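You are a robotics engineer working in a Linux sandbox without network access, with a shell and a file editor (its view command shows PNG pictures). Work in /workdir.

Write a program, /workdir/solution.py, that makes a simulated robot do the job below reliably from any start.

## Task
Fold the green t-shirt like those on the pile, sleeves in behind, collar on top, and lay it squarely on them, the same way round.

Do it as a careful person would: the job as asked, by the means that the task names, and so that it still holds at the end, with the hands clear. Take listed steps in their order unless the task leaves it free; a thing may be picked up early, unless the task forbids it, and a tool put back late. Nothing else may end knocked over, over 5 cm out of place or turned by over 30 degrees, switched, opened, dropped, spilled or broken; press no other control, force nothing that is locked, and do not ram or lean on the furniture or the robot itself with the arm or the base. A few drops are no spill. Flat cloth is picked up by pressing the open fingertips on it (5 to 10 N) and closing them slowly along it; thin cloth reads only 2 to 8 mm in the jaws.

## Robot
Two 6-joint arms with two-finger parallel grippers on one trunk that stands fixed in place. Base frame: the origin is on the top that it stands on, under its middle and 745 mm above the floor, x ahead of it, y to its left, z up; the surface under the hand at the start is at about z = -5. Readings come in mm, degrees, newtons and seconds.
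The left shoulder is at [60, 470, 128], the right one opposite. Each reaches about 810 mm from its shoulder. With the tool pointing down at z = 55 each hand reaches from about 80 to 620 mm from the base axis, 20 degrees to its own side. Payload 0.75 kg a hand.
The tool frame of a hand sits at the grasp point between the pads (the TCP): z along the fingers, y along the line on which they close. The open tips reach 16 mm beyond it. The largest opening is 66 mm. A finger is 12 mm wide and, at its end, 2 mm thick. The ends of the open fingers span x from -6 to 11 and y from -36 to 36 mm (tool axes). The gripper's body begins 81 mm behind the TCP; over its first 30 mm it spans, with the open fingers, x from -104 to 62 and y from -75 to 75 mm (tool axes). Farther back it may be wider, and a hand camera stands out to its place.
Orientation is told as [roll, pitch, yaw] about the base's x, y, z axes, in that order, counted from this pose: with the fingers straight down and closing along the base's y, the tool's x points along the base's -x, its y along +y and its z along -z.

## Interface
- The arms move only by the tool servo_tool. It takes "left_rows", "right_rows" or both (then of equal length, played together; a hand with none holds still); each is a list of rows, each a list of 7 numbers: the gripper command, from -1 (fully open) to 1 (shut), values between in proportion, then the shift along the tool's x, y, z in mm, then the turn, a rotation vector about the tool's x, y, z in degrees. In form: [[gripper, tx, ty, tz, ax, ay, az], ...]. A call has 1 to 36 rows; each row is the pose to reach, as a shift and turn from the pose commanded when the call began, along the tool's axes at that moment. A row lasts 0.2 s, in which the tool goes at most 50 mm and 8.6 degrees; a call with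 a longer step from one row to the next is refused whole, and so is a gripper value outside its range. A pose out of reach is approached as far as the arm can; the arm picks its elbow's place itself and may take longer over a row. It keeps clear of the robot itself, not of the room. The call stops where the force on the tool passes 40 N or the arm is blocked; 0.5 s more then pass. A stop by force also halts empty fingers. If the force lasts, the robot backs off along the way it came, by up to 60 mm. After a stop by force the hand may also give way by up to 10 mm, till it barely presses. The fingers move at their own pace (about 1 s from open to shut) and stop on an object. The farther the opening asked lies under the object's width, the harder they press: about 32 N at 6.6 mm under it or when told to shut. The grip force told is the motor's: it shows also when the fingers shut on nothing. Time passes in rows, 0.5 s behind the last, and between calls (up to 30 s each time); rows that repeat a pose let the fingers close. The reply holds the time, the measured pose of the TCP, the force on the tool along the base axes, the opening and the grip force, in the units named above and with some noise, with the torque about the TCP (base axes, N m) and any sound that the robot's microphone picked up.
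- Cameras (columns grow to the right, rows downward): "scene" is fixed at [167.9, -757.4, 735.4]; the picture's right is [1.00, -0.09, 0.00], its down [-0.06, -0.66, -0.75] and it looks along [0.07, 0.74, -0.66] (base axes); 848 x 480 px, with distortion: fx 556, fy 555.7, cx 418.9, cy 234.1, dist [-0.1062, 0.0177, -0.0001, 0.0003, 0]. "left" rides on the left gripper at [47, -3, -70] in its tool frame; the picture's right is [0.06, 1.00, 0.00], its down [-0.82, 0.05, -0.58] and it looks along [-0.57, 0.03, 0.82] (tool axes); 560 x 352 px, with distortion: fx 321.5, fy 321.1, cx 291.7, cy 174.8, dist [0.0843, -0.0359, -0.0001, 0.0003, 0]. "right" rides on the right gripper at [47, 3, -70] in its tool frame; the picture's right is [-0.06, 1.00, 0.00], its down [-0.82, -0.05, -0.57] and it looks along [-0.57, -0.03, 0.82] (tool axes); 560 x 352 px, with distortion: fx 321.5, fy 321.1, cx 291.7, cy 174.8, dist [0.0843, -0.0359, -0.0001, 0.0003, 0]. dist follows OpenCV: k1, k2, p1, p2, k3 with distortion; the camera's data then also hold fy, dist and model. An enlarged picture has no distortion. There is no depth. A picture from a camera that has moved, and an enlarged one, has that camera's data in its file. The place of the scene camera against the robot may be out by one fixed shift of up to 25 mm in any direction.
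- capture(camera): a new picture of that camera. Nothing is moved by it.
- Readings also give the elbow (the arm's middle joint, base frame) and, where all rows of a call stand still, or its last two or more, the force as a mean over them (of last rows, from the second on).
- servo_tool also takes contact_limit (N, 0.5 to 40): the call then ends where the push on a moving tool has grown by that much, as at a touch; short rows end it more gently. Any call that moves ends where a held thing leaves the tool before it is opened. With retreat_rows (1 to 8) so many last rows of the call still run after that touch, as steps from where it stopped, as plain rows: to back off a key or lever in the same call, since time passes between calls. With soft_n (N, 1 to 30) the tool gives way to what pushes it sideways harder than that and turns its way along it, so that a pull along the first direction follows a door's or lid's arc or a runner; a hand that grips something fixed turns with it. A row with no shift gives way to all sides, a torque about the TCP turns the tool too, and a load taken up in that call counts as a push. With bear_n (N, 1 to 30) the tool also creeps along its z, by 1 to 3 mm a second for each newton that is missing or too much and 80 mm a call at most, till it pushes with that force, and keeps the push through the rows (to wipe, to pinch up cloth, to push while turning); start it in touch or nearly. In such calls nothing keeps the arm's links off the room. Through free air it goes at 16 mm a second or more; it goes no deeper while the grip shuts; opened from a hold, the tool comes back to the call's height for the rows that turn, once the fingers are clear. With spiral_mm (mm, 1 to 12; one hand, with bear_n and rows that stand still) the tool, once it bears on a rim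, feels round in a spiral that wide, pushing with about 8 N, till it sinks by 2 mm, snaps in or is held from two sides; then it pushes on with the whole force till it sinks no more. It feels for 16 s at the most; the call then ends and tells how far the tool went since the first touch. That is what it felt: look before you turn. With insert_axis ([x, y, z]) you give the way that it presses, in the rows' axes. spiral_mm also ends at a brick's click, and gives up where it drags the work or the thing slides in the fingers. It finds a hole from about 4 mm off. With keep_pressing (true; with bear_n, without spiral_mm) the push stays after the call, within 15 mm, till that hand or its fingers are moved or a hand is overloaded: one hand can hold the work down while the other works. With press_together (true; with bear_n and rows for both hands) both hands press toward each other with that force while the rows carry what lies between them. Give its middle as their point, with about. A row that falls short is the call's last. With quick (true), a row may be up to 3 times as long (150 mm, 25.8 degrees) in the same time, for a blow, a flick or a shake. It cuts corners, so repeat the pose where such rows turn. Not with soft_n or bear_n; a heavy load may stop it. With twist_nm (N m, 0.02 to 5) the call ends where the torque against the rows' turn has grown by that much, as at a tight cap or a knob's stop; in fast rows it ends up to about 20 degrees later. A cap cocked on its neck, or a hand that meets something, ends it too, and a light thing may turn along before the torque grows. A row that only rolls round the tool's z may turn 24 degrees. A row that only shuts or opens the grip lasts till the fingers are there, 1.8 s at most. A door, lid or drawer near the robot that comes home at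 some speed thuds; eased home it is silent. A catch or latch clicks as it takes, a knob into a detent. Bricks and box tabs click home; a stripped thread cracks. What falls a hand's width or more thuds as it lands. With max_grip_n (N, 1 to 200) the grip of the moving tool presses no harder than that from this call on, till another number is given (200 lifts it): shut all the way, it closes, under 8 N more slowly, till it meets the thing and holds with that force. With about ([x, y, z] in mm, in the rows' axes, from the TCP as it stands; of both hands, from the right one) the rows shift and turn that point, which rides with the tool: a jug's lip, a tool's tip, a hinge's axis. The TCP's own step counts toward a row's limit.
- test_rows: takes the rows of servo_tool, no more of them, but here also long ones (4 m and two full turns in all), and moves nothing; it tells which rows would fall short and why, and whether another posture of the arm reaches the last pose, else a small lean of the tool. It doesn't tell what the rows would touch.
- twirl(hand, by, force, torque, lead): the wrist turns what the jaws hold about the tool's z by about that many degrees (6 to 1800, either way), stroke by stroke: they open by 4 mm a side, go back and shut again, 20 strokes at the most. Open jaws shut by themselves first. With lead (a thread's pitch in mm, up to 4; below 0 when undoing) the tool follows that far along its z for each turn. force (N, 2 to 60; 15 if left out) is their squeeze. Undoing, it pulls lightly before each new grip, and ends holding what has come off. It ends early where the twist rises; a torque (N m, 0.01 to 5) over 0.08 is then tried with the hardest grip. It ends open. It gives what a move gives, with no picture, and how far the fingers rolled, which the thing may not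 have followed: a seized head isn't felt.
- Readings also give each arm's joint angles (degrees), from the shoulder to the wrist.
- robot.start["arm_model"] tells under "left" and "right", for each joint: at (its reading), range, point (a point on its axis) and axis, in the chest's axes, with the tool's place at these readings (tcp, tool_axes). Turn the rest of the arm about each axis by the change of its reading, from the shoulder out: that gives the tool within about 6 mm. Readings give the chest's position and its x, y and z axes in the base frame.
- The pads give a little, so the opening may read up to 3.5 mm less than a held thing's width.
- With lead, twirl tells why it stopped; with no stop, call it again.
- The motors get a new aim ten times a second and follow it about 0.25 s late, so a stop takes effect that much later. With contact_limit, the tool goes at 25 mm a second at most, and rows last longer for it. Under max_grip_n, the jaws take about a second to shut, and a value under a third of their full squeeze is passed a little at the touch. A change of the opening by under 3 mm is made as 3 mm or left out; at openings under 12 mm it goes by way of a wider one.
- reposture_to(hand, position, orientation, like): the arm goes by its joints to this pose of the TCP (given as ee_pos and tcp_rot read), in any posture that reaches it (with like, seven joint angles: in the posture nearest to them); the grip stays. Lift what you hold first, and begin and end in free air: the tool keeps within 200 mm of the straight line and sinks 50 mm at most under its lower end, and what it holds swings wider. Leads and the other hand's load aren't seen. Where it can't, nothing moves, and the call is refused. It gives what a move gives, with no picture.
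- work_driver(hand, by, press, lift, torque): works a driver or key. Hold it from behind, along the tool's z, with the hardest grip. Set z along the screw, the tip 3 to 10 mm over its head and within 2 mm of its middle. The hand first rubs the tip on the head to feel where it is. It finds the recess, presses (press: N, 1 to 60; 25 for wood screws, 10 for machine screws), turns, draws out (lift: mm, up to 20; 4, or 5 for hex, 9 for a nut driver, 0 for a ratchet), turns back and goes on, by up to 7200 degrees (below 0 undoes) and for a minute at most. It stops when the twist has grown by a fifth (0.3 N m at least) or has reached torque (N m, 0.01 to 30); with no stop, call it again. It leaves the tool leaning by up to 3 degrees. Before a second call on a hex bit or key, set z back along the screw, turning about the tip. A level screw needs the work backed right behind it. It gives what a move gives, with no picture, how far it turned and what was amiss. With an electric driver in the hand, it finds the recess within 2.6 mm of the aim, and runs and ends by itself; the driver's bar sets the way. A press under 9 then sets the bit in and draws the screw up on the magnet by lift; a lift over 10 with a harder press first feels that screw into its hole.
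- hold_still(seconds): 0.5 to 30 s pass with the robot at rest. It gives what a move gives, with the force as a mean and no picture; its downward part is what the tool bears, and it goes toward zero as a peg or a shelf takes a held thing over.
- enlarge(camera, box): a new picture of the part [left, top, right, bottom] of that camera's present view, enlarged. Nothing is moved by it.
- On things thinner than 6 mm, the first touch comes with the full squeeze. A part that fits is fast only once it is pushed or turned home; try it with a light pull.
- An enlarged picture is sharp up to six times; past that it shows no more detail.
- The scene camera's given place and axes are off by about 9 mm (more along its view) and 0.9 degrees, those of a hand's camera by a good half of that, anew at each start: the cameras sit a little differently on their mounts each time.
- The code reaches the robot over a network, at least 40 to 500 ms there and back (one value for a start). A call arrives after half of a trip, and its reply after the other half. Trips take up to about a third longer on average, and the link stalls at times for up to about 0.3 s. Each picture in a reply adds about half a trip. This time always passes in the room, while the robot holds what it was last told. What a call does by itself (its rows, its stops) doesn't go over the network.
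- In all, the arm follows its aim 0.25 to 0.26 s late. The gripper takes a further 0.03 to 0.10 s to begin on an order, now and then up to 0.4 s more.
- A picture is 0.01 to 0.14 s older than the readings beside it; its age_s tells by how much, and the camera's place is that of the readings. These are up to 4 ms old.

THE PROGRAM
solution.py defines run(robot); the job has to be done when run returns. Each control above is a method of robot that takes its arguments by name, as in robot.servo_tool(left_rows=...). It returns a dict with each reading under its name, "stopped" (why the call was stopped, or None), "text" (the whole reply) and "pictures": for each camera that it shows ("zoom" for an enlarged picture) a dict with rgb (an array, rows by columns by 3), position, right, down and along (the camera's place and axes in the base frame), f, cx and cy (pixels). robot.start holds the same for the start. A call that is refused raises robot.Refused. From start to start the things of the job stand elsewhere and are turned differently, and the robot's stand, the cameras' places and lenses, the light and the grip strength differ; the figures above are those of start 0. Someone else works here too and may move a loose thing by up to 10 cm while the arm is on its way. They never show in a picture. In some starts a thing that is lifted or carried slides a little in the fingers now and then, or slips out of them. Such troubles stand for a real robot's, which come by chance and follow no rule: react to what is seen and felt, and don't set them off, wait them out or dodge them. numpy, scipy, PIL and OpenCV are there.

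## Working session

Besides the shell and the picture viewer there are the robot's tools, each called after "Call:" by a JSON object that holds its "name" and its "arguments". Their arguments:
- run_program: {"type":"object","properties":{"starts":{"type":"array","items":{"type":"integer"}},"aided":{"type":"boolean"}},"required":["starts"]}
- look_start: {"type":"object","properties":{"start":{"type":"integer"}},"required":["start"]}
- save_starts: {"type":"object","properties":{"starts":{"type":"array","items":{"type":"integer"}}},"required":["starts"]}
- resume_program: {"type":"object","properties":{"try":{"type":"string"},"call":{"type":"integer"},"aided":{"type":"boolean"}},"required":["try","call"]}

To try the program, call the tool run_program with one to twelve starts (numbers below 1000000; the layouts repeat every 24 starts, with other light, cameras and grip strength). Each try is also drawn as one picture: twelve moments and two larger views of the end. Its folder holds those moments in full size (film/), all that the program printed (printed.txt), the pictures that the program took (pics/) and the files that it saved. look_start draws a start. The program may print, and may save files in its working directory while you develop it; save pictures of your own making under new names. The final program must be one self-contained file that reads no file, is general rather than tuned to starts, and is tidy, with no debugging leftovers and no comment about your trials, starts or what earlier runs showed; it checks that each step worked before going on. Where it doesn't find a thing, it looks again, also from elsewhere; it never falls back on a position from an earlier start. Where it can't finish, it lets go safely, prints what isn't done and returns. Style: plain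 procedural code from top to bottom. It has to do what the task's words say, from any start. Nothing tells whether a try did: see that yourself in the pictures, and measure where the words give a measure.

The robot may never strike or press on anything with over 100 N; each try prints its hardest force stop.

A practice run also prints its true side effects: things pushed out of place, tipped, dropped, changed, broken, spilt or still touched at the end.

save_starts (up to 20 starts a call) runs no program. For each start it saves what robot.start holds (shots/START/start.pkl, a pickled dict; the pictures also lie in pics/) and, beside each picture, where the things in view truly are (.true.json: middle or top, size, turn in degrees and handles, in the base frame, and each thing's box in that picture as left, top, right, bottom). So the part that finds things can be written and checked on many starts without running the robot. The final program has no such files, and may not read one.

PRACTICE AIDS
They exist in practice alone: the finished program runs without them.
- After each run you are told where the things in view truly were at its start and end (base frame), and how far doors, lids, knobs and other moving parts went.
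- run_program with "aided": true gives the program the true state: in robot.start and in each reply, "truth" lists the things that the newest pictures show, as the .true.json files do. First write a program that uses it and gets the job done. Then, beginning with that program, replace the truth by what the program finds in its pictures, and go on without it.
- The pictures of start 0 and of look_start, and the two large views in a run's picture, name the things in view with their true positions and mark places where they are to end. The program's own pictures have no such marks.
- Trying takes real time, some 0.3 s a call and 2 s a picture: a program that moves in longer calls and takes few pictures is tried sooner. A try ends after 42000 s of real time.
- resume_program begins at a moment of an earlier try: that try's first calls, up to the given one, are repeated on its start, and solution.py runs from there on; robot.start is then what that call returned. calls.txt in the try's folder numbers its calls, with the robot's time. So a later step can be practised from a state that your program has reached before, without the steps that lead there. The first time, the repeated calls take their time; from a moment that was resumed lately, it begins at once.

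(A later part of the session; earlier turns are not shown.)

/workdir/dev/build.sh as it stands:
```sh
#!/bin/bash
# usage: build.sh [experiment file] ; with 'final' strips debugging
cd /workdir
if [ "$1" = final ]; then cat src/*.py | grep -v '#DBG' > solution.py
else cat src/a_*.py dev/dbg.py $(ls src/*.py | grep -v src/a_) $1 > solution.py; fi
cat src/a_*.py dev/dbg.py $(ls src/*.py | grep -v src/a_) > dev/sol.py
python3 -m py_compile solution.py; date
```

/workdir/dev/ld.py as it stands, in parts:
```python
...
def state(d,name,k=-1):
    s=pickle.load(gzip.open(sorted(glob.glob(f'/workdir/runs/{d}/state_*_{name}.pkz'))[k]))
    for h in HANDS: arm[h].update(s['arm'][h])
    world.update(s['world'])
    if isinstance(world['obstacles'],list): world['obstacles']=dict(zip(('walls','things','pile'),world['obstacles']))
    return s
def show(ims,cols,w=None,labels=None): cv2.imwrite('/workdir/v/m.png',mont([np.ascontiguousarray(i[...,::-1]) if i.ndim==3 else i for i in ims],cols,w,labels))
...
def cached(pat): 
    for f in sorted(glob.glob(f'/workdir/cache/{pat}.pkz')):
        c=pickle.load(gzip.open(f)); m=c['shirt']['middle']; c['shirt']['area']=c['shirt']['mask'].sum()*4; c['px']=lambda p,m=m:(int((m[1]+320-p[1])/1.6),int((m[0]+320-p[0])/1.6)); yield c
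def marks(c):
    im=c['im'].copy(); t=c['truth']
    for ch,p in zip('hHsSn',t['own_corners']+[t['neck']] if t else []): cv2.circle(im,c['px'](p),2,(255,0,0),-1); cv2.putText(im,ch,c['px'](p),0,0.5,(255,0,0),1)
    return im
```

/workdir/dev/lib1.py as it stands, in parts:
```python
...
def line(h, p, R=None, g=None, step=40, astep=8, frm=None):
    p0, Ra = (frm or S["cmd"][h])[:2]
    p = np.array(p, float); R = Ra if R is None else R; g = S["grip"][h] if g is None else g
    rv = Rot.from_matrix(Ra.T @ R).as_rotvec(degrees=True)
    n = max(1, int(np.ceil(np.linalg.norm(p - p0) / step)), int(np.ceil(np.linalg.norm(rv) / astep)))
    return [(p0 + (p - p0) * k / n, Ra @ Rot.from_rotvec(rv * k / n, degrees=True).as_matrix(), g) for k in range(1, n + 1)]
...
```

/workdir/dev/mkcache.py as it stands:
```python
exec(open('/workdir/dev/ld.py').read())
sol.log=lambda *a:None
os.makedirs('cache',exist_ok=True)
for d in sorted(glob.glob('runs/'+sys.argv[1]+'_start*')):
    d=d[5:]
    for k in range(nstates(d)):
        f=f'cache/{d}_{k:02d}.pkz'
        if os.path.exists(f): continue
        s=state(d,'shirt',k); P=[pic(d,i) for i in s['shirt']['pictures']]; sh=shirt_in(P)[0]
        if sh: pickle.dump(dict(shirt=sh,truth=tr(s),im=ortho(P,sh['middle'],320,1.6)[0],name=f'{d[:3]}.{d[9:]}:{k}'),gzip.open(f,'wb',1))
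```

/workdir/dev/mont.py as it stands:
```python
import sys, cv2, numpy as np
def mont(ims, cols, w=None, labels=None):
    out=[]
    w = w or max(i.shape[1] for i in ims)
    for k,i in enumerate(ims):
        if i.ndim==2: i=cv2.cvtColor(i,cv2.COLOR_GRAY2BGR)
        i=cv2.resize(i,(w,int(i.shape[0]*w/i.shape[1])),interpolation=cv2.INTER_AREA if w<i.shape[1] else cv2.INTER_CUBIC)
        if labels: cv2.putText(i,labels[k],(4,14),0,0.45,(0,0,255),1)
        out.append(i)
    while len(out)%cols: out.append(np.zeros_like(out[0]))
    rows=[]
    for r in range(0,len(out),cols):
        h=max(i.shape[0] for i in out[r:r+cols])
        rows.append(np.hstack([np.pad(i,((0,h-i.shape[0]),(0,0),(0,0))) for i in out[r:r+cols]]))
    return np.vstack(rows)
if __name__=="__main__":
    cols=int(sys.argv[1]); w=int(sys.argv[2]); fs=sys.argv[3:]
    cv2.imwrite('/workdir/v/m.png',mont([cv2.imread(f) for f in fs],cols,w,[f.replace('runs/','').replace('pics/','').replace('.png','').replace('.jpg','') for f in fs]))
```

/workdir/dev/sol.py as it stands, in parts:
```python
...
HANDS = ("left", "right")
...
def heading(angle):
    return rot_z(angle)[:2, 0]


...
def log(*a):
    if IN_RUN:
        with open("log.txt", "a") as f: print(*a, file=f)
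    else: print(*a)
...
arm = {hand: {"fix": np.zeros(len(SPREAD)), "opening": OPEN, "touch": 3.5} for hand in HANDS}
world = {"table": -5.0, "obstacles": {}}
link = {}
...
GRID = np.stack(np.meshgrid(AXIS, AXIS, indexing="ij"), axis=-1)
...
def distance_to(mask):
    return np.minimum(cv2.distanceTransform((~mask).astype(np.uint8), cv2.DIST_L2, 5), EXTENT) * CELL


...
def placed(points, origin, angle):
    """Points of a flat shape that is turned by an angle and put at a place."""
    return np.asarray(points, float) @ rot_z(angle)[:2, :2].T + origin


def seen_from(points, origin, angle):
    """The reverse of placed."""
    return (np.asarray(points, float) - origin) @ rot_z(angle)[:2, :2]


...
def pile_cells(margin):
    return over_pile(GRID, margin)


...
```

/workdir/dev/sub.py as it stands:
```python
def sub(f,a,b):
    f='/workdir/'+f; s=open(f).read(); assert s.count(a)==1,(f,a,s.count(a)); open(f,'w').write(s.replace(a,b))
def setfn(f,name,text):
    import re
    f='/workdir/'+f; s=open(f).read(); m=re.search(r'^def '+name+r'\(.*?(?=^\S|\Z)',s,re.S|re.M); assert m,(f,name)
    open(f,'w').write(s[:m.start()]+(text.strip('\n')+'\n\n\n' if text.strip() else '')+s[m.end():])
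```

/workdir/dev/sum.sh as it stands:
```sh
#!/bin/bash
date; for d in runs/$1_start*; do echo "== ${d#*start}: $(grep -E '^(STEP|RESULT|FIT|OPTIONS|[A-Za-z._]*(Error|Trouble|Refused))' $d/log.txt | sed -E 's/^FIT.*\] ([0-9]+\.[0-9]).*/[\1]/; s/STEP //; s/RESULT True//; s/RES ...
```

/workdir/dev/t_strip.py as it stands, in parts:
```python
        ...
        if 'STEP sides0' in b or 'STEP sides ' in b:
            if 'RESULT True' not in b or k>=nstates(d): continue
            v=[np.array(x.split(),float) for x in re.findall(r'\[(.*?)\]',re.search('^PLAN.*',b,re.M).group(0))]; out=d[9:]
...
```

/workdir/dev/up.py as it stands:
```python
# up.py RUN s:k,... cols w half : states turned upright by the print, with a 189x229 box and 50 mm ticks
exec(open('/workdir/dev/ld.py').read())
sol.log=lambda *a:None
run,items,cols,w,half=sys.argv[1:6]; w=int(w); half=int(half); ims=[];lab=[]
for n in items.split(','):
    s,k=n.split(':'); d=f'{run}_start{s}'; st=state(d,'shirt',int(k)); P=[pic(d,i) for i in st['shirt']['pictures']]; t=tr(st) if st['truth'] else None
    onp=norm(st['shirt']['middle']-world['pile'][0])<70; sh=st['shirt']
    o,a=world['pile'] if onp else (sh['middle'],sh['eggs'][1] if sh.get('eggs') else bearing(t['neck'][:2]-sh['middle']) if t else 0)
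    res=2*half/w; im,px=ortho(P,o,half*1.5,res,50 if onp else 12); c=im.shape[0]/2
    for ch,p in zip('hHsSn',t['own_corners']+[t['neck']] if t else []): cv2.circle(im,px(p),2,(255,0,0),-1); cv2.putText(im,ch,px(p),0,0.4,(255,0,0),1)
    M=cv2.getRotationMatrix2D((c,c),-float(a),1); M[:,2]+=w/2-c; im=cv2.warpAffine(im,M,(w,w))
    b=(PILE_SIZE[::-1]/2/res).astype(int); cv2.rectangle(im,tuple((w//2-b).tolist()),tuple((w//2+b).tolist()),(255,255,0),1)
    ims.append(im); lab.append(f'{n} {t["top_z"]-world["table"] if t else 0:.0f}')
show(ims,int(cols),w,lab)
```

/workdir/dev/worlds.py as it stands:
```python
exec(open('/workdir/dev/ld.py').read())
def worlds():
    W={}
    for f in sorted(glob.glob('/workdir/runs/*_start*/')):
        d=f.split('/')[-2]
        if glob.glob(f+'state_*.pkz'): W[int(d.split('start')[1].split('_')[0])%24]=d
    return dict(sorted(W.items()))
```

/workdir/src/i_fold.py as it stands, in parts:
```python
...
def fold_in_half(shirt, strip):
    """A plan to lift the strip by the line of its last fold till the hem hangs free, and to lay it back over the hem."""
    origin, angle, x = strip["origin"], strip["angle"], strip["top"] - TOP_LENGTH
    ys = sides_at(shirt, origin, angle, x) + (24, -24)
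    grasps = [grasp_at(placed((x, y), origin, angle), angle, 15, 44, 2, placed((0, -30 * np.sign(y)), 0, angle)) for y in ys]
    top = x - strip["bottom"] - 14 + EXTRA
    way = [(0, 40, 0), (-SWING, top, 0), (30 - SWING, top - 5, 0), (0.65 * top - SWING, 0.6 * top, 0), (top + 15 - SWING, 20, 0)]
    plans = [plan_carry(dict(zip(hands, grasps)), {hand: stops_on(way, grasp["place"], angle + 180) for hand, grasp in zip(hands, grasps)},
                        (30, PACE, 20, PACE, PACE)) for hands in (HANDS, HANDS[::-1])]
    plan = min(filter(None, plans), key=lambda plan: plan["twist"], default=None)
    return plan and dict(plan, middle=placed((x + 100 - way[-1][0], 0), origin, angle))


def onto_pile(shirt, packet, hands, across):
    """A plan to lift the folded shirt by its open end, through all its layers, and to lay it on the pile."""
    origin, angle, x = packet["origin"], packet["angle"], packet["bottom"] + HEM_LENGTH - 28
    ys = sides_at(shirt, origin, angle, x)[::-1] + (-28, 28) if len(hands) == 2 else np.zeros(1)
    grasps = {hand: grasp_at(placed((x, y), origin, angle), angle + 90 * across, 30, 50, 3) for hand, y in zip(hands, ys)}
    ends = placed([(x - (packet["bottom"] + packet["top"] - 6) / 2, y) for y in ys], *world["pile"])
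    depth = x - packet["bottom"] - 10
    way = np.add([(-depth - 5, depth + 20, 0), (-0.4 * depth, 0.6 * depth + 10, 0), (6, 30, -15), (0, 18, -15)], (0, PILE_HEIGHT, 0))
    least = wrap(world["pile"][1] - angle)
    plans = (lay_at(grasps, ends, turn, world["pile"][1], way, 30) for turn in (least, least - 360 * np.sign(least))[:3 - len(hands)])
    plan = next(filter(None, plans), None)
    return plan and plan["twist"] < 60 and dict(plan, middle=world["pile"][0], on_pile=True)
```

```bash
cd /workdir && cat > /tmp/fix.py <<'EOF'
exec(open('/workdir/dev/sub.py').read())
sub('src/i_fold.py',"(top + 15 - SWING, 20, 0)]","(top - SWING, 26, 0), (165, 20, 0)]")
sub('src/i_fold.py',"(30, PACE, 20, PACE, PACE))","(30, PACE, 20, PACE, PACE, 40))")
EOF
python3 /tmp/fix.py; dev/build.sh dev/e9.py; cat > /tmp/t.py <<'EOF'
exec(open('/workdir/dev/worlds.py').read())
sol.HEM_LENGTH=185
for k,d in worlds().items():
    if d[:3]<'013': continue
    state(d,'*',0); world['obstacles']['pile']=distance_to(pile_cells(0)),48; out=[]
    for a in (-60,0,30,60,90,120):
        o=placed((-90,0),(300,40),a); sh=dict(mask=np.all(np.abs(seen_from(GRID,o,a)-(48,0))<(115,95),-1)); pk=dict(origin=o,angle=a,bottom=-67,top=163)
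        out.append([round(p['twist']) if p else '-' for p in (onto_pile(sh,pk,HANDS,1),onto_pile(sh,pk,HANDS,0),onto_pile(sh,pk,HANDS[1:],0),onto_pile(sh,pk,HANDS[1:],1))])
    print(k,world['pile'][0].round(),str(out).replace("'",'').replace(', ',' '))
EOF
python3 /tmp/t.py
```

```text
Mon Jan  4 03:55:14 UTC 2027
0 [ 160. -179.] [[- 20 0 0] [- 40 0 0] [- - 0 0] [- - 0 0] [- - 0 0] [- - 0 0]]
1 [ 140. -232.] [[- - 0 0] [- - 0 0] [- - 0 0] [- - 0 0] [- - 0 0] [- - 0 0]]
2 [  88. -240.] [[- - 0 0] [- 55 0 0] [- - 0 0] [- - 0 0] [- - 0 0] [- - 0 0]]
4 [ 194. -206.] [[- 40 0 0] [- 55 0 0] [- - 0 0] [- - 0 0] [- - 0 0] [- - 0 0]]
5 [ 170. -217.] [[- - 0 0] [- 30 0 0] [- - 0 0] [- - 0 0] [- - 0 0] [- - 0 0]]
6 [  25. -195.] [[- - 0 0] [- - 0 0] [- - 0 0] [- - 0 0] [- - 0 0] [- - 0 0]]
7 [ 170. -179.] [[- - 0 0] [- - 0 0] [- - 0 0] [- - 0 0] [- - 0 0] [- - 0 0]]
9 [ 164. -207.] [[- - 0 0] [- 55 0 0] [- - 0 0] [- - 0 0] [- - 0 0] [- - 0 0]]
13 [ 121. -258.] [[- 30 0 0] [- 55 0 0] [- - 0 0] [- - 0 0] [- - 0 0] [- - 0 0]]
16 [  38. -197.] [[- - 0 0] [- - 0 0] [- - 0 0] [- - 0 0] [- - 0 0] [55 - 0 0]]
19 [  56. -233.] [[- - 0 0] [- - 0 0] [- - 0 0] [- - 0 0] [- - 0 0] [- - 0 0]]
21 [ 163. -160.] [[- - 0 0] [- - 0 0] [- - 0 0] [- - 0 0] [- - 0 0] [- - 0 0]]
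23 [ -52. -233.] [[- - 0 0] [- - 0 0] [- - 0 0] [- - 0 0] [- - 0 0] [- - 0 0]]
```

```bash
cd /workdir && cat > /tmp/fix.py <<'EOF'
exec(open('/workdir/dev/sub.py').read())
sub('src/i_fold.py',"angle + 90 * across, 30, 50, 3) for","angle + (45 * np.sign(-y) or 90) * across, 30, 50, 3, placed((-21 * across * (y != 0), -28 * np.sign(y)), 0, angle)) for")
EOF
python3 /tmp/fix.py; dev/build.sh dev/e9.py; python3 /tmp/t.py
```

```text
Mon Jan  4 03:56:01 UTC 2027
0 [ 160. -179.] [[10 0 0 0] [0 0 0 0] [0 0 0 0] [0 0 0 0] [0 55 0 0] [0 - 0 0]]
1 [ 140. -232.] [[30 0 0 0] [30 10 0 0] [30 - 0 0] [30 10 0 0] [30 - 0 0] [- - 0 0]]
2 [  88. -240.] [[10 20 0 0] [20 20 0 0] [20 20 0 0] [10 20 0 0] [0 55 0 0] [10 - 0 0]]
4 [ 194. -206.] [[10 0 0 0] [0 0 0 0] [0 0 0 0] [0 0 0 0] [0 10 0 0] [0 30 0 0]]
5 [ 170. -217.] [[10 0 0 0] [10 0 0 0] [10 0 0 0] [10 0 0 0] [10 30 0 0] [10 40 0 0]]
6 [  25. -195.] [[- - 0 0] [- - 0 0] [- - 0 0] [- - 0 0] [- - 0 0] [- - 0 0]]
7 [ 170. -179.] [[10 0 0 0] [0 0 0 0] [0 0 0 0] [0 0 0 0] [0 10 0 0] [0 - 0 0]]
9 [ 164. -207.] [[10 0 0 0] [0 0 0 0] [0 - 0 0] [0 20 0 0] [0 20 0 0] [0 20 0 0]]
13 [ 121. -258.] [[20 55 0 0] [30 40 0 0] [30 40 0 0] [20 40 0 0] [20 55 0 0] [- - 0 0]]
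16 [  38. -197.] [[20 40 0 0] [20 40 0 0] [20 - 0 0] [20 - 0 0] [- - 0 0] [- - 0 0]]
19 [  56. -233.] [[20 30 0 0] [10 30 0 0] [10 30 0 0] [20 30 0 0] [10 30 0 0] [10 - 0 0]]
21 [ 163. -160.] [[0 0 0 0] [0 10 0 0] [0 0 0 0] [0 0 0 0] [0 10 0 0] [0 - 0 0]]
23 [ -52. -233.] [[- - 0 0] [- - 0 0] [- - 0 0] [- - 0 0] [- - 0 0] [- - 0 0]]
```

```bash
cd /workdir && for a in "017_start0 550,80,150 V=1" "017_start19 400,300,230 V=0"; do timeout 300 python3 -u dev/mock.py $a 2>&1 | grep -E '^(STEP|CRASH|real|[A-Za-z]*Error|RESULT F|  File)' | tr -s ' ' | cut -c1-100 | head -22 | tr '\n' ' '; echo; done
```

```text
STEP shoulders True STEP sides True STEP half True STEP pile2 True STEP off True STEP sides True STEP half True STEP pile1l True STEP off True STEP sides True STEP half True STEP pile2 True STEP off True STEP sides True STEP half True STEP pile1a True real 29.468193769454956 sim 511.6000000000003 
STEP sides True STEP half True STEP pile1l True STEP off True STEP sides True STEP half True CRASH Traceback (most recent call last):  File "/workdir/solution.py", line 114, in run  File "/workdir/solution.py", line 1408, in run  File "/workdir/solution.py", line 830, in carry_out  File "/workdir/solution.py", line 830, in <genexpr>  File "/workdir/solution.py", line 319, in go_to  File "/workdir/solution.py", line 267, in drive  File "/workdir/solution.py", line 106, in f  File "/workdir/dev/mock.py", line 34, in servo_tool  File "/workdir/dev/mock.py", line 21, in ik AssertionError real 9.762818098068237 sim 167.2999999999999 
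```

Call:
{"name": "run_program", "arguments": {"starts": [6,19,16,9,5,13,0,21,2,4,1,7], "aided": true}}

```text
start 6: the program ran to its end; ended at 800 s after 376 calls; force stops 0; side effects: none; picture: runs/018_start6/film.png
truly, at the start (base frame, mm): green t-shirt middle [81.0, 222.0, 21.0], its own corners (two of the hem, then the upper outer ends) [[26.0, 214.0, 3.0], [87.0, 227.0, 1.0], [96.0, 154.0, 1.0], [70.0, 345.0, 1.0]], the middle of its top edge [135.0, 243.0, 1.0], 22% lying open; washing basket middle [403.0, -370.0, 65.0], turned -96.0 degrees; porch cactus middle [646.0, 622.0, 80.0], turned -100.0 degrees
truly, at the end (base frame, mm): green t-shirt middle [317.0, 134.0, 16.0], its own corners (two of the hem, then the upper outer ends) [[561.0, 247.0, 9.0], [387.0, 217.0, 1.0], [106.0, 87.0, 6.0], [332.0, 149.0, 1.0]], the middle of its top edge [201.0, 67.0, 2.0], 37% lying open; folded green t-shirt middle [18.0, -199.0, 31.0], turned -121.0 degrees; folded green t-shirt middle [12.0, -202.0, 10.0], turned -123.0 degrees; washing basket middle [403.0, -370.0, 65.0], turned -96.0 degrees

start 19: the program ran to its end; ended at 934 s after 378 calls; force stops 0; side effects: none; picture: runs/018_start19/film.png
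truly, at the start (base frame, mm): green t-shirt middle [126.0, 107.0, 12.0], its own corners (two of the hem, then the upper outer ends) [[74.0, 86.0, -7.0], [130.0, 113.0, -8.0], [155.0, 43.0, -9.0], [88.0, 224.0, -8.0]], the middle of its top edge [173.0, 140.0, -8.0], 22% lying open; porch cactus middle [650.0, 497.0, 71.0], turned -101.0 degrees; folded green t-shirt middle [61.0, -235.0, 21.0], turned -70.0 degrees; folded green t-shirt middle [61.0, -246.0, 0.0], turned -73.0 degrees
truly, at the end (base frame, mm): green t-shirt middle [366.0, 39.0, 0.0], its own corners (two of the hem, then the upper outer ends) [[328.0, 275.0, -8.0], [268.0, 219.0, -8.0], [439.0, -40.0, -3.0], [356.0, -73.0, -5.0]], the middle of its top edge [444.0, -131.0, -8.0], 47% lying open

start 16: the program ran to its end; ended at 897 s after 406 calls; force stops 0; side effects: none; picture: runs/018_start16/film.png
truly, at the start (base frame, mm): green t-shirt middle [49.0, 179.0, 21.0], its own corners (two of the hem, then the upper outer ends) [[-1.0, 155.0, 2.0], [53.0, 185.0, 1.0], [82.0, 117.0, 0.0], [3.0, 293.0, 1.0]], the middle of its top edge [94.0, 215.0, 1.0], 22% lying open; washing basket middle [481.0, -293.0, 64.0], turned -77.0 degrees; porch cactus middle [388.0, 725.0, 80.0], turned -81.0 degrees
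truly, at the end (base frame, mm): green t-shirt middle [210.0, 93.0, 15.0], its own corners (two of the hem, then the upper outer ends) [[295.0, 132.0, 1.0], [277.0, 72.0, 4.0], [265.0, 138.0, 20.0], [258.0, 99.0, 17.0]], the middle of its top edge [341.0, 88.0, 8.0], 28% lying open; folded green t-shirt middle [37.0, -198.0, 31.0], turned -68.0 degrees; folded green t-shirt middle [39.0, -200.0, 9.0], turned -71.0 degrees; washing basket middle [481.0, -293.0, 64.0], turned -77.0 degrees

start 9: the program ran to its end; ended at 535 s after 254 calls; force stops 0; side effects: none; picture: runs/018_start9/film.png
truly, at the start (base frame, mm): green t-shirt middle [99.0, 229.0, 19.0], its own corners (two of the hem, then the upper outer ends) [[44.0, 222.0, 1.0], [104.0, 234.0, -1.0], [112.0, 161.0, -1.0], [90.0, 352.0, -1.0]], the middle of its top edge [153.0, 250.0, -1.0], 22% lying open; washing basket middle [524.0, -251.0, 63.0], turned -80.0 degrees; folded green t-shirt middle [165.0, -208.0, 29.0], turned -88.0 degrees; folded green t-shirt middle [165.0, -220.0, 8.0], turned -91.0 degrees
truly, at the end (base frame, mm): green t-shirt middle [109.0, -196.0, 60.0], its own corners (two of the hem, then the upper outer ends) [[178.0, -122.0, 56.0], [93.0, -163.0, 42.0], [133.0, -181.0, 41.0], [90.0, -197.0, 46.0]], the middle of its top edge [219.0, -248.0, 41.0], 25% lying open

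start 5: the program ran to its end; ended at 584 s after 286 calls; force stops 0; side effects: farm tee is still touched; picture: runs/018_start5/film.png
truly, at the start (base frame, mm): green t-shirt middle [125.0, 191.0, 16.0], its own corners (two of the hem, then the upper outer ends) [[73.0, 170.0, -3.0], [129.0, 196.0, -4.0], [154.0, 127.0, -5.0], [86.0, 308.0, -4.0]], the middle of its top edge [172.0, 224.0, -4.0], 22% lying open; washing basket middle [583.0, -278.0, 59.0], turned -78.0 degrees; folded green t-shirt middle [170.0, -216.0, 25.0], turned -99.0 degrees; folded green t-shirt middle [166.0, -224.0, 4.0], turned -102.0 degrees; porch cactus middle [494.0, 739.0, 75.0], turned -82.0 degrees
truly, at the end (base frame, mm): green t-shirt middle [141.0, -154.0, 45.0], its own corners (two of the hem, then the upper outer ends) [[131.0, -2.0, 3.0], [175.0, -61.0, 2.0], [232.0, -213.0, 56.0], [225.0, -222.0, 63.0]], the middle of its top edge [270.0, -210.0, 42.0], 26% lying open; washing basket middle [585.0, -278.0, 59.0], turned -78.0 degrees; porch cactus middle [494.0, 739.0, 75.0], turned -82.0 degrees

start 13: the program ran to its end; ended at 790 s after 351 calls; force stops 0; side effects: none; picture: runs/018_start13/film.png
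truly, at the start (base frame, mm): green t-shirt middle [173.0, 47.0, 13.0], its own corners (two of the hem, then the upper outer ends) [[121.0, 27.0, -5.0], [177.0, 52.0, -7.0], [201.0, -17.0, -7.0], [137.0, 165.0, -7.0]], the middle of its top edge [221.0, 79.0, -7.0], 22% lying open; washing basket middle [397.0, -477.0, 57.0], turned -98.0 degrees; folded green t-shirt middle [126.0, -259.0, 23.0], turned -108.0 degrees; folded green t-shirt middle [121.0, -272.0, 2.0], turned -111.0 degrees
truly, at the end (base frame, mm): green t-shirt middle [341.0, 62.0, 0.0], its own corners (two of the hem, then the upper outer ends) [[183.0, 198.0, -7.0], [105.0, 33.0, 1.0], [363.0, -1.0, -7.0], [440.0, 127.0, -7.0]], the middle of its top edge [521.0, -26.0, -7.0], 68% lying open; folded green t-shirt middle [127.0, -259.0, 23.0], turned -108.0 degrees; folded green t-shirt middle [121.0, -272.0, 2.0], turned -111.0 degrees; washing basket middle [397.0, -477.0, 57.0], turned -98.0 degrees

start 0: the program ran to its end; ended at 555 s after 274 calls; force stops 0; side effects: none; picture: runs/018_start0/film.png
truly, at the start (base frame, mm): green t-shirt middle [154.0, 87.0, 16.0], its own corners (two of the hem, then the upper outer ends) [[99.0, 80.0, -2.0], [159.0, 91.0, -4.0], [166.0, 18.0, -4.0], [148.0, 210.0, -4.0]], the middle of its top edge [208.0, 106.0, -3.0], 22% lying open; washing basket middle [514.0, -386.0, 60.0], turned -88.0 degrees; porch cactus middle [605.0, 631.0, 75.0], turned -92.0 degrees; folded green t-shirt middle [165.0, -178.0, 26.0], turned -108.0 degrees; folded green t-shirt middle [160.0, -185.0, 5.0], turned -111.0 degrees
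truly, at the end (base frame, mm): green t-shirt middle [120.0, -155.0, 56.0], its own corners (two of the hem, then the upper outer ends) [[168.0, -145.0, 56.0], [134.0, -167.0, 38.0], [187.0, -138.0, 56.0], [153.0, -230.0, 50.0]], the middle of its top edge [169.0, -220.0, 38.0], 21% lying open; folded green t-shirt middle [141.0, -179.0, 26.0], turned -114.0 degrees; folded green t-shirt middle [147.0, -185.0, 5.0], turned -111.0 degrees; washing basket middle [514.0, -386.0, 60.0], turned -88.0 degrees

start 21: the program ran to its end; ended at 731 s after 313 calls; force stops 0; side effects: none; picture: runs/018_start21/film.png
truly, at the start (base frame, mm): green t-shirt middle [88.0, 206.0, 13.0], its own corners (two of the hem, then the upper outer ends) [[34.0, 192.0, -5.0], [93.0, 211.0, -7.0], [109.0, 139.0, -7.0], [65.0, 327.0, -7.0]], the middle of its top edge [139.0, 232.0, -7.0], 22% lying open; washing basket middle [478.0, -303.0, 57.0], turned -86.0 degrees; folded green t-shirt middle [166.0, -163.0, 23.0], turned -83.0 degrees; folded green t-shirt middle [168.0, -167.0, 2.0], turned -85.0 degrees
truly, at the end (base frame, mm): green t-shirt middle [354.0, 179.0, 5.0], its own corners (two of the hem, then the upper outer ends) [[456.0, 154.0, -7.0], [547.0, 240.0, -6.0], [281.0, 163.0, -7.0], [235.0, 140.0, -7.0]], the middle of its top edge [187.0, 148.0, 1.0], 43% lying open; folded green t-shirt middle [144.0, -187.0, 23.0], turned -80.0 degrees; folded green t-shirt middle [153.0, -178.0, 2.0], turned -87.0 degrees; washing basket middle [478.0, -303.0, 57.0], turned -86.0 degrees

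start 2: the program ran to its end; ended at 616 s after 294 calls; force stops 0; side effects: none; picture: runs/018_start2/film.png
truly, at the start (base frame, mm): green t-shirt middle [164.0, 107.0, 13.0], its own corners (two of the hem, then the upper outer ends) [[112.0, 87.0, -6.0], [169.0, 112.0, -7.0], [193.0, 43.0, -8.0], [129.0, 225.0, -7.0]], the middle of its top edge [213.0, 139.0, -7.0], 22% lying open; washing basket middle [459.0, -429.0, 56.0], turned -92.0 degrees; folded green t-shirt middle [94.0, -242.0, 22.0], turned -96.0 degrees
truly, at the end (base frame, mm): green t-shirt middle [403.0, 19.0, -2.0], its own corners (two of the hem, then the upper outer ends) [[243.0, 221.0, -7.0], [163.0, -72.0, -7.0], [394.0, -96.0, 4.0], [448.0, 65.0, 19.0]], the middle of its top edge [500.0, 4.0, -1.0], 72% lying open; folded green t-shirt middle [104.0, -245.0, 22.0], turned -87.0 degrees; folded green t-shirt middle [99.0, -248.0, 1.0], turned -94.0 degrees; washing basket middle [459.0, -429.0, 56.0], turned -92.0 degrees

start 4: the program ran to its end; ended at 810 s after 397 calls; force stops 0; side effects: none; picture: runs/018_start4/film.png
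truly, at the start (base frame, mm): green t-shirt middle [157.0, 136.0, 13.0], its own corners (two of the hem, then the upper outer ends) [[108.0, 111.0, -6.0], [161.0, 142.0, -7.0], [192.0, 75.0, -8.0], [109.0, 249.0, -8.0]], the middle of its top edge [202.0, 173.0, -7.0], 22% lying open; washing basket middle [474.0, -320.0, 56.0], turned -93.0 degrees; folded green t-shirt middle [198.0, -208.0, 22.0], turned -90.0 degrees; folded green t-shirt middle [200.0, -212.0, 1.0], turned -93.0 degrees
truly, at the end (base frame, mm): green t-shirt middle [341.0, 152.0, -3.0], its own corners (two of the hem, then the upper outer ends) [[508.0, 46.0, 0.0], [470.0, 308.0, 3.0], [258.0, 297.0, -8.0], [232.0, -10.0, 6.0]], the middle of its top edge [154.0, 103.0, -4.0], 76% lying open; folded green t-shirt middle [198.0, -208.0, 22.0], turned -90.0 degrees; folded green t-shirt middle [200.0, -212.0, 1.0], turned -93.0 degrees; washing basket middle [474.0, -320.0, 56.0], turned -93.0 degrees

start 1: the program ran to its end; ended at 604 s after 274 calls; force stops 0; side effects: none; picture: runs/018_start1/film.png
truly, at the start (base frame, mm): green t-shirt middle [149.0, 182.0, 13.0], its own corners (two of the hem, then the upper outer ends) [[98.0, 162.0, -6.0], [154.0, 187.0, -7.0], [178.0, 118.0, -8.0], [112.0, 299.0, -8.0]], the middle of its top edge [197.0, 214.0, -7.0], 22% lying open; washing basket middle [450.0, -338.0, 56.0], turned -97.0 degrees; folded green t-shirt middle [143.0, -234.0, 22.0], turned -124.0 degrees; folded green t-shirt middle [137.0, -235.0, 1.0], turned -127.0 degrees
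truly, at the end (base frame, mm): green t-shirt middle [137.0, -159.0, 34.0], its own corners (two of the hem, then the upper outer ends) [[199.0, -4.0, -4.0], [197.0, -49.0, 2.0], [175.0, -232.0, 34.0], [200.0, -284.0, 45.0]], the middle of its top edge [208.0, -313.0, 41.0], 33% lying open; folded green t-shirt middle [143.0, -234.0, 22.0], turned -124.0 degrees; folded green t-shirt middle [137.0, -235.0, 1.0], turned -127.0 degrees; washing basket middle [450.0, -338.0, 56.0], turned -97.0 degrees

start 7: the program ran to its end; ended at 947 s after 388 calls; force stops 1, the hardest at 40 N; side effects: none; picture: runs/018_start7/film.png
truly, at the start (base frame, mm): green t-shirt middle [142.0, 130.0, 12.0], its own corners (two of the hem, then the upper outer ends) [[93.0, 104.0, -6.0], [146.0, 136.0, -8.0], [179.0, 71.0, -8.0], [90.0, 242.0, -8.0]], the middle of its top edge [185.0, 169.0, -8.0], 22% lying open; washing basket middle [540.0, -311.0, 56.0], turned -85.0 degrees; folded green t-shirt middle [166.0, -179.0, 22.0], turned -85.0 degrees; folded green t-shirt middle [168.0, -185.0, 1.0], turned -87.0 degrees
truly, at the end (base frame, mm): green t-shirt middle [379.0, 153.0, 0.0], its own corners (two of the hem, then the upper outer ends) [[445.0, 370.0, -8.0], [372.0, 385.0, -8.0], [431.0, 49.0, -8.0], [319.0, 41.0, 9.0]], the middle of its top edge [345.0, -32.0, -8.0], 46% lying open; folded green t-shirt middle [166.0, -179.0, 22.0], turned -85.0 degrees; folded green t-shirt middle [168.0, -185.0, 1.0], turned -87.0 degrees; washing basket middle [544.0, -306.0, 56.0], turned -88.0 degrees
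```

```bash
cd /workdir && dev/sum.sh 018 | cut -c1-420; python3 dev/mkcache.py 018 >/dev/null 2>&1; grep -h -A14 CRASH runs/018_start*/log.txt | grep -E "^  File|^[A-Z]" | sed 's/.*line/line/' | tr '\n' ' ' | cut -c1-1500
```

```text
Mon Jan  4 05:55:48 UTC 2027
== 0: heap stretch2 uToF shoulders uToF shoulders [16.4] uToF shoulders sides half pile1l off FAIL 
== 1: heap stretch2 [6.4] uToF shoulders sides half uToF uToT heap stretch2 hemfind1 sides half pile1a off False 
== 13: heap stretch2 [5.8] uFoT shoulders [16.0] uToF uToT hemfind-1 [19.5] [12.5] heap stretch2 [6.0] uFoT shoulders [15.3] uToF uToT hems [18.1] [14.8] hemfind-1 uToF shoulders sides half pile2 off [10.0] uFoT uFoF 
== 16: heap stretch2 hemfind-1 [16.6] hemfind1 [14.7] hemfind1 uToF shoulders sides uToF uToT heap FAIL uToF uToT heap stretch1 stretch2 [4.5] uFoT shoulders [15.0] uToF uToT heap stretch2 [6.4] uToF shoulders sides half uToF uToT 
== 19: heap stretch2 hemfind1 [7.1] uFoT hems [11.7] uToF uToT hems [11.7] uFoT shoulders [15.6] uToF hems sides heap stretch1 stretch2 [8.2] uToF shoulders [9.8] uFoT hems uToF shoulders sides uToF uToT 
== 2: heap stretch2 [5.8] uToF shoulders sides half pile1l off FAIL heap stretch2 [4.9] uToF side [6.9] uFoT shoulders [15.8] uToF uToT 
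== 21: heap FAIL heap FAIL heap stretch1 stretch2 heap stretch2 [4.7] uFoT shoulders [15.2] uToF uToT heap stretch2 [4.9] uFoT shoulders [16.2] uToF hems sides uToF uToT heap 
== 4: heap FAIL heap stretch1 stretch2 heap stretch1 stretch2 heap stretch2 heap stretch2 heap stretch2 heap stretch2 heap stretch2 hemfind1 [16.6] [11.4] hemfind-1 [15.4] uToF 
== 5: heap stretch2 [5.8] uFoT collar [17.2] heap stretch2 [8.8] uToF hems sides half pile1a off FAIL 
== 6: heap stretch2 hemfind1 [16.1] [8.9] uFoT shoulders [13.5] uToF uToT hems [14.3] [9.0] uFoT shoulders [15.6] uToF uToT hems [16.6] [15.4] hemfind-1 uToF shoulders sides half pile1l off [12.4] uToF uToT heap stretch2 heap 
== 7: heap FAIL heap stretch2 [7.8] uFoT side FAIL [7.4] uFoT side FAIL [7.2] uToF uToT uToF uToT heap stretch2 FAIL stretch2 [4.8] uToF shoulders [16.5] uToF shoulders [12.6] heap FAIL [12.9] heap FAIL [12.9] heap stretch1 stretch2 [5.8] uFoT uFoF uToF shoulders sides uToF uToT 
== 9: heap stretch2 [3.9] uFoT uFoF hems uToF shoulders sides half pile2 off FAIL 
CRASH Traceback (most recent call last): line 114, in run line 1418, in run line 922, in see_shirt CRASH Traceback (most recent call last): line 114, in run line 1418, in run line 922, in see_shirt CRASH Traceback (most recent call last): line 114, in run line 1418, in run line 922, in see_shirt 
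```

```bash
cd /workdir && cat > dev/idx.py <<'EOF'
# idx.py RUN regex offsets : s:k list of states after successful steps whose name matches
import sys,glob,re
out=[]
for d in sorted(glob.glob(f'/workdir/runs/{sys.argv[1]}_start*')):
    B=open(d+'/log.txt').read().split('\nSTATE'); v=''
    for k,b in enumerate(B[:-1]):
        m=re.findall(r'^STEP (\S+)',b,re.M); v=(re.findall(r'^VARIANT (.*)',b,re.M) or [v])[-1]
        if m and re.match(sys.argv[2],m[-1]) and 'RESULT True' in b:
            out+=[f"{d.split('start')[1]}:{k+int(o)}" for o in sys.argv[3].split(',')]
            if len(sys.argv)>4: print(out[-1],m[-1],v.replace("'",''),file=sys.stderr)
print(','.join(out))
EOF
python3 dev/up.py 018 $(python3 dev/idx.py 018 pile -2,-1,0 v) 6 330 230
```

```text
0:8 pile1l {TILT: 0, SWING: 150, EXTRA: 15, PACE: 55, TOP: 238, ACROSS: 0}
1:11 pile1a {TILT: 0, SWING: 150, EXTRA: 0, PACE: 35, TOP: 222, ACROSS: 1}
13:13 pile2 {TILT: 30, SWING: 60, EXTRA: 15, PACE: 35, TOP: 222, ACROSS: 1}
2:6 pile1l {TILT: 0, SWING: 60, EXTRA: 0, PACE: 35, TOP: 222, ACROSS: 0}
5:9 pile1a {TILT: 0, SWING: 60, EXTRA: 15, PACE: 35, TOP: 238, ACROSS: 1}
6:12 pile1l {TILT: 0, SWING: 60, EXTRA: 0, PACE: 55, TOP: 222, ACROSS: 0}
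9:7 pile2 {TILT: 30, SWING: 150, EXTRA: 0, PACE: 55, TOP: 238, ACROSS: 1}
```

View /workdir/v/m.png

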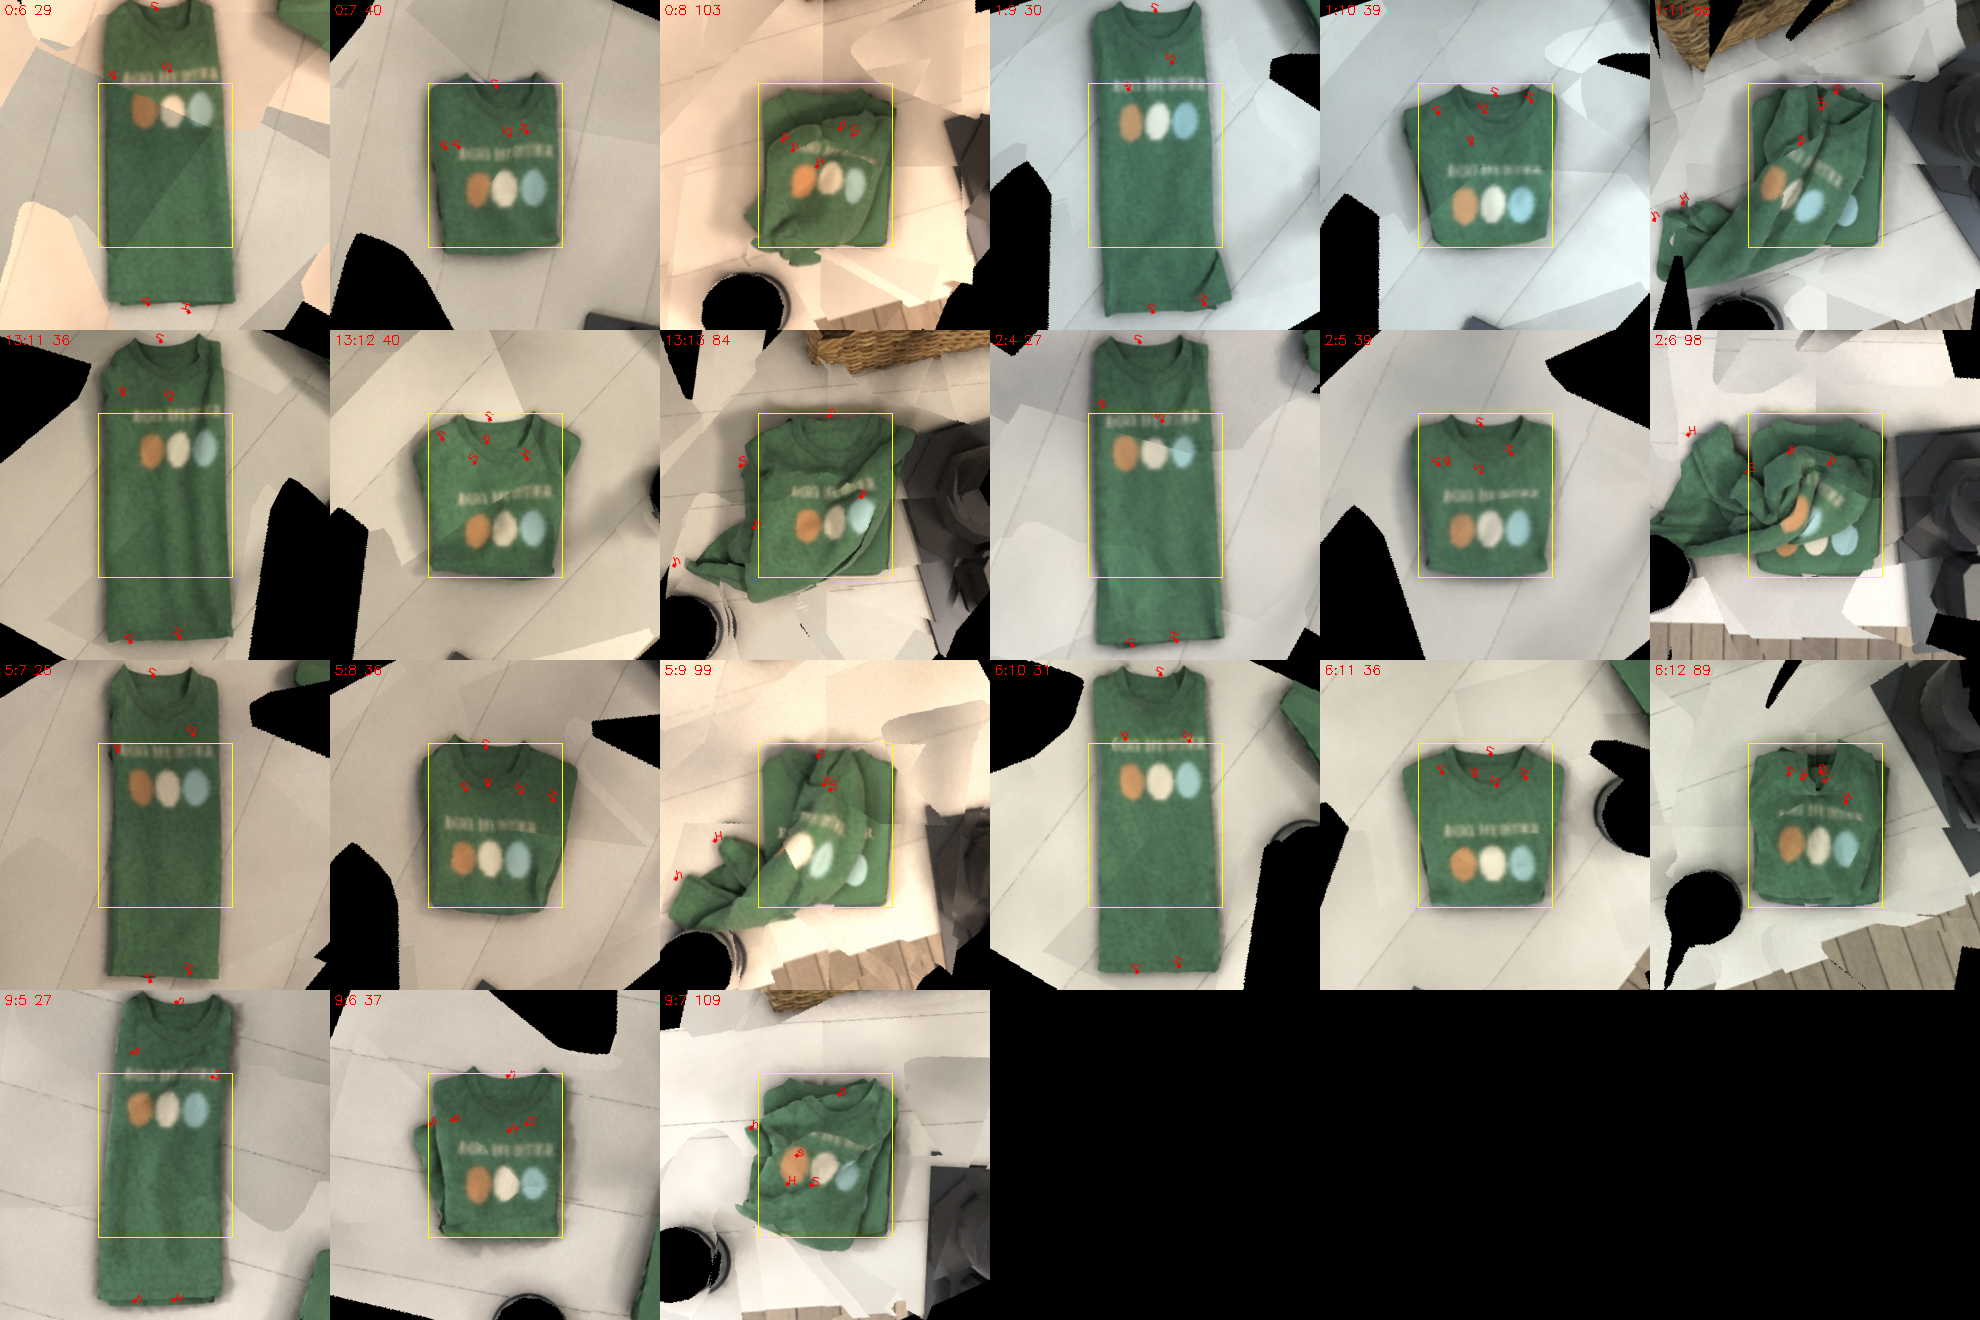

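```bash
cd /workdir; cat > dev/seq.py <<'EOF'
# seq.py RUN s:a-b,... cols w : states with the pinches made on them (arrow = lean), labelled with the step that follows
exec(open('/workdir/dev/ld.py').read())
import re
ims=[];lab=[]
for n in sys.argv[2].split(','):
    d,r=n.split(':'); r=[int(x) for x in r.split('-')]; B=open(f'runs/{sys.argv[1]}_start{d}/log.txt').read().split('\nSTATE')
    for k in range(r[0],r[-1]+1):
        for c in cached(f'{sys.argv[1]}_start{d}_{k:02d}'):
            im=marks(c)
            for l in re.findall(r'^PLAN.*',B[k+1],re.M):
                for h,v in re.findall(r'([lr]) \[(.*?)\]',l):
                    v=np.array(v.split(),float); cv2.line(im,c['px'](v[:2]-20*heading(v[3])),c['px'](v[:2]+20*heading(v[3])),(255,255,255),2)
            ims.append(im); lab.append(f"{d}:{k} A{c['shirt']['area']//1000} >{' '.join(re.findall(r'^STEP (.+) ',B[k+1],re.M))}")
show(ims,int(sys.argv[3]),int(sys.argv[4]),lab)
EOF
python3 dev/seq.py 018 13:2-4,13:6-10,6:2-9,16:2-6,19:2-4 8 250
```

```text
(no output)
```

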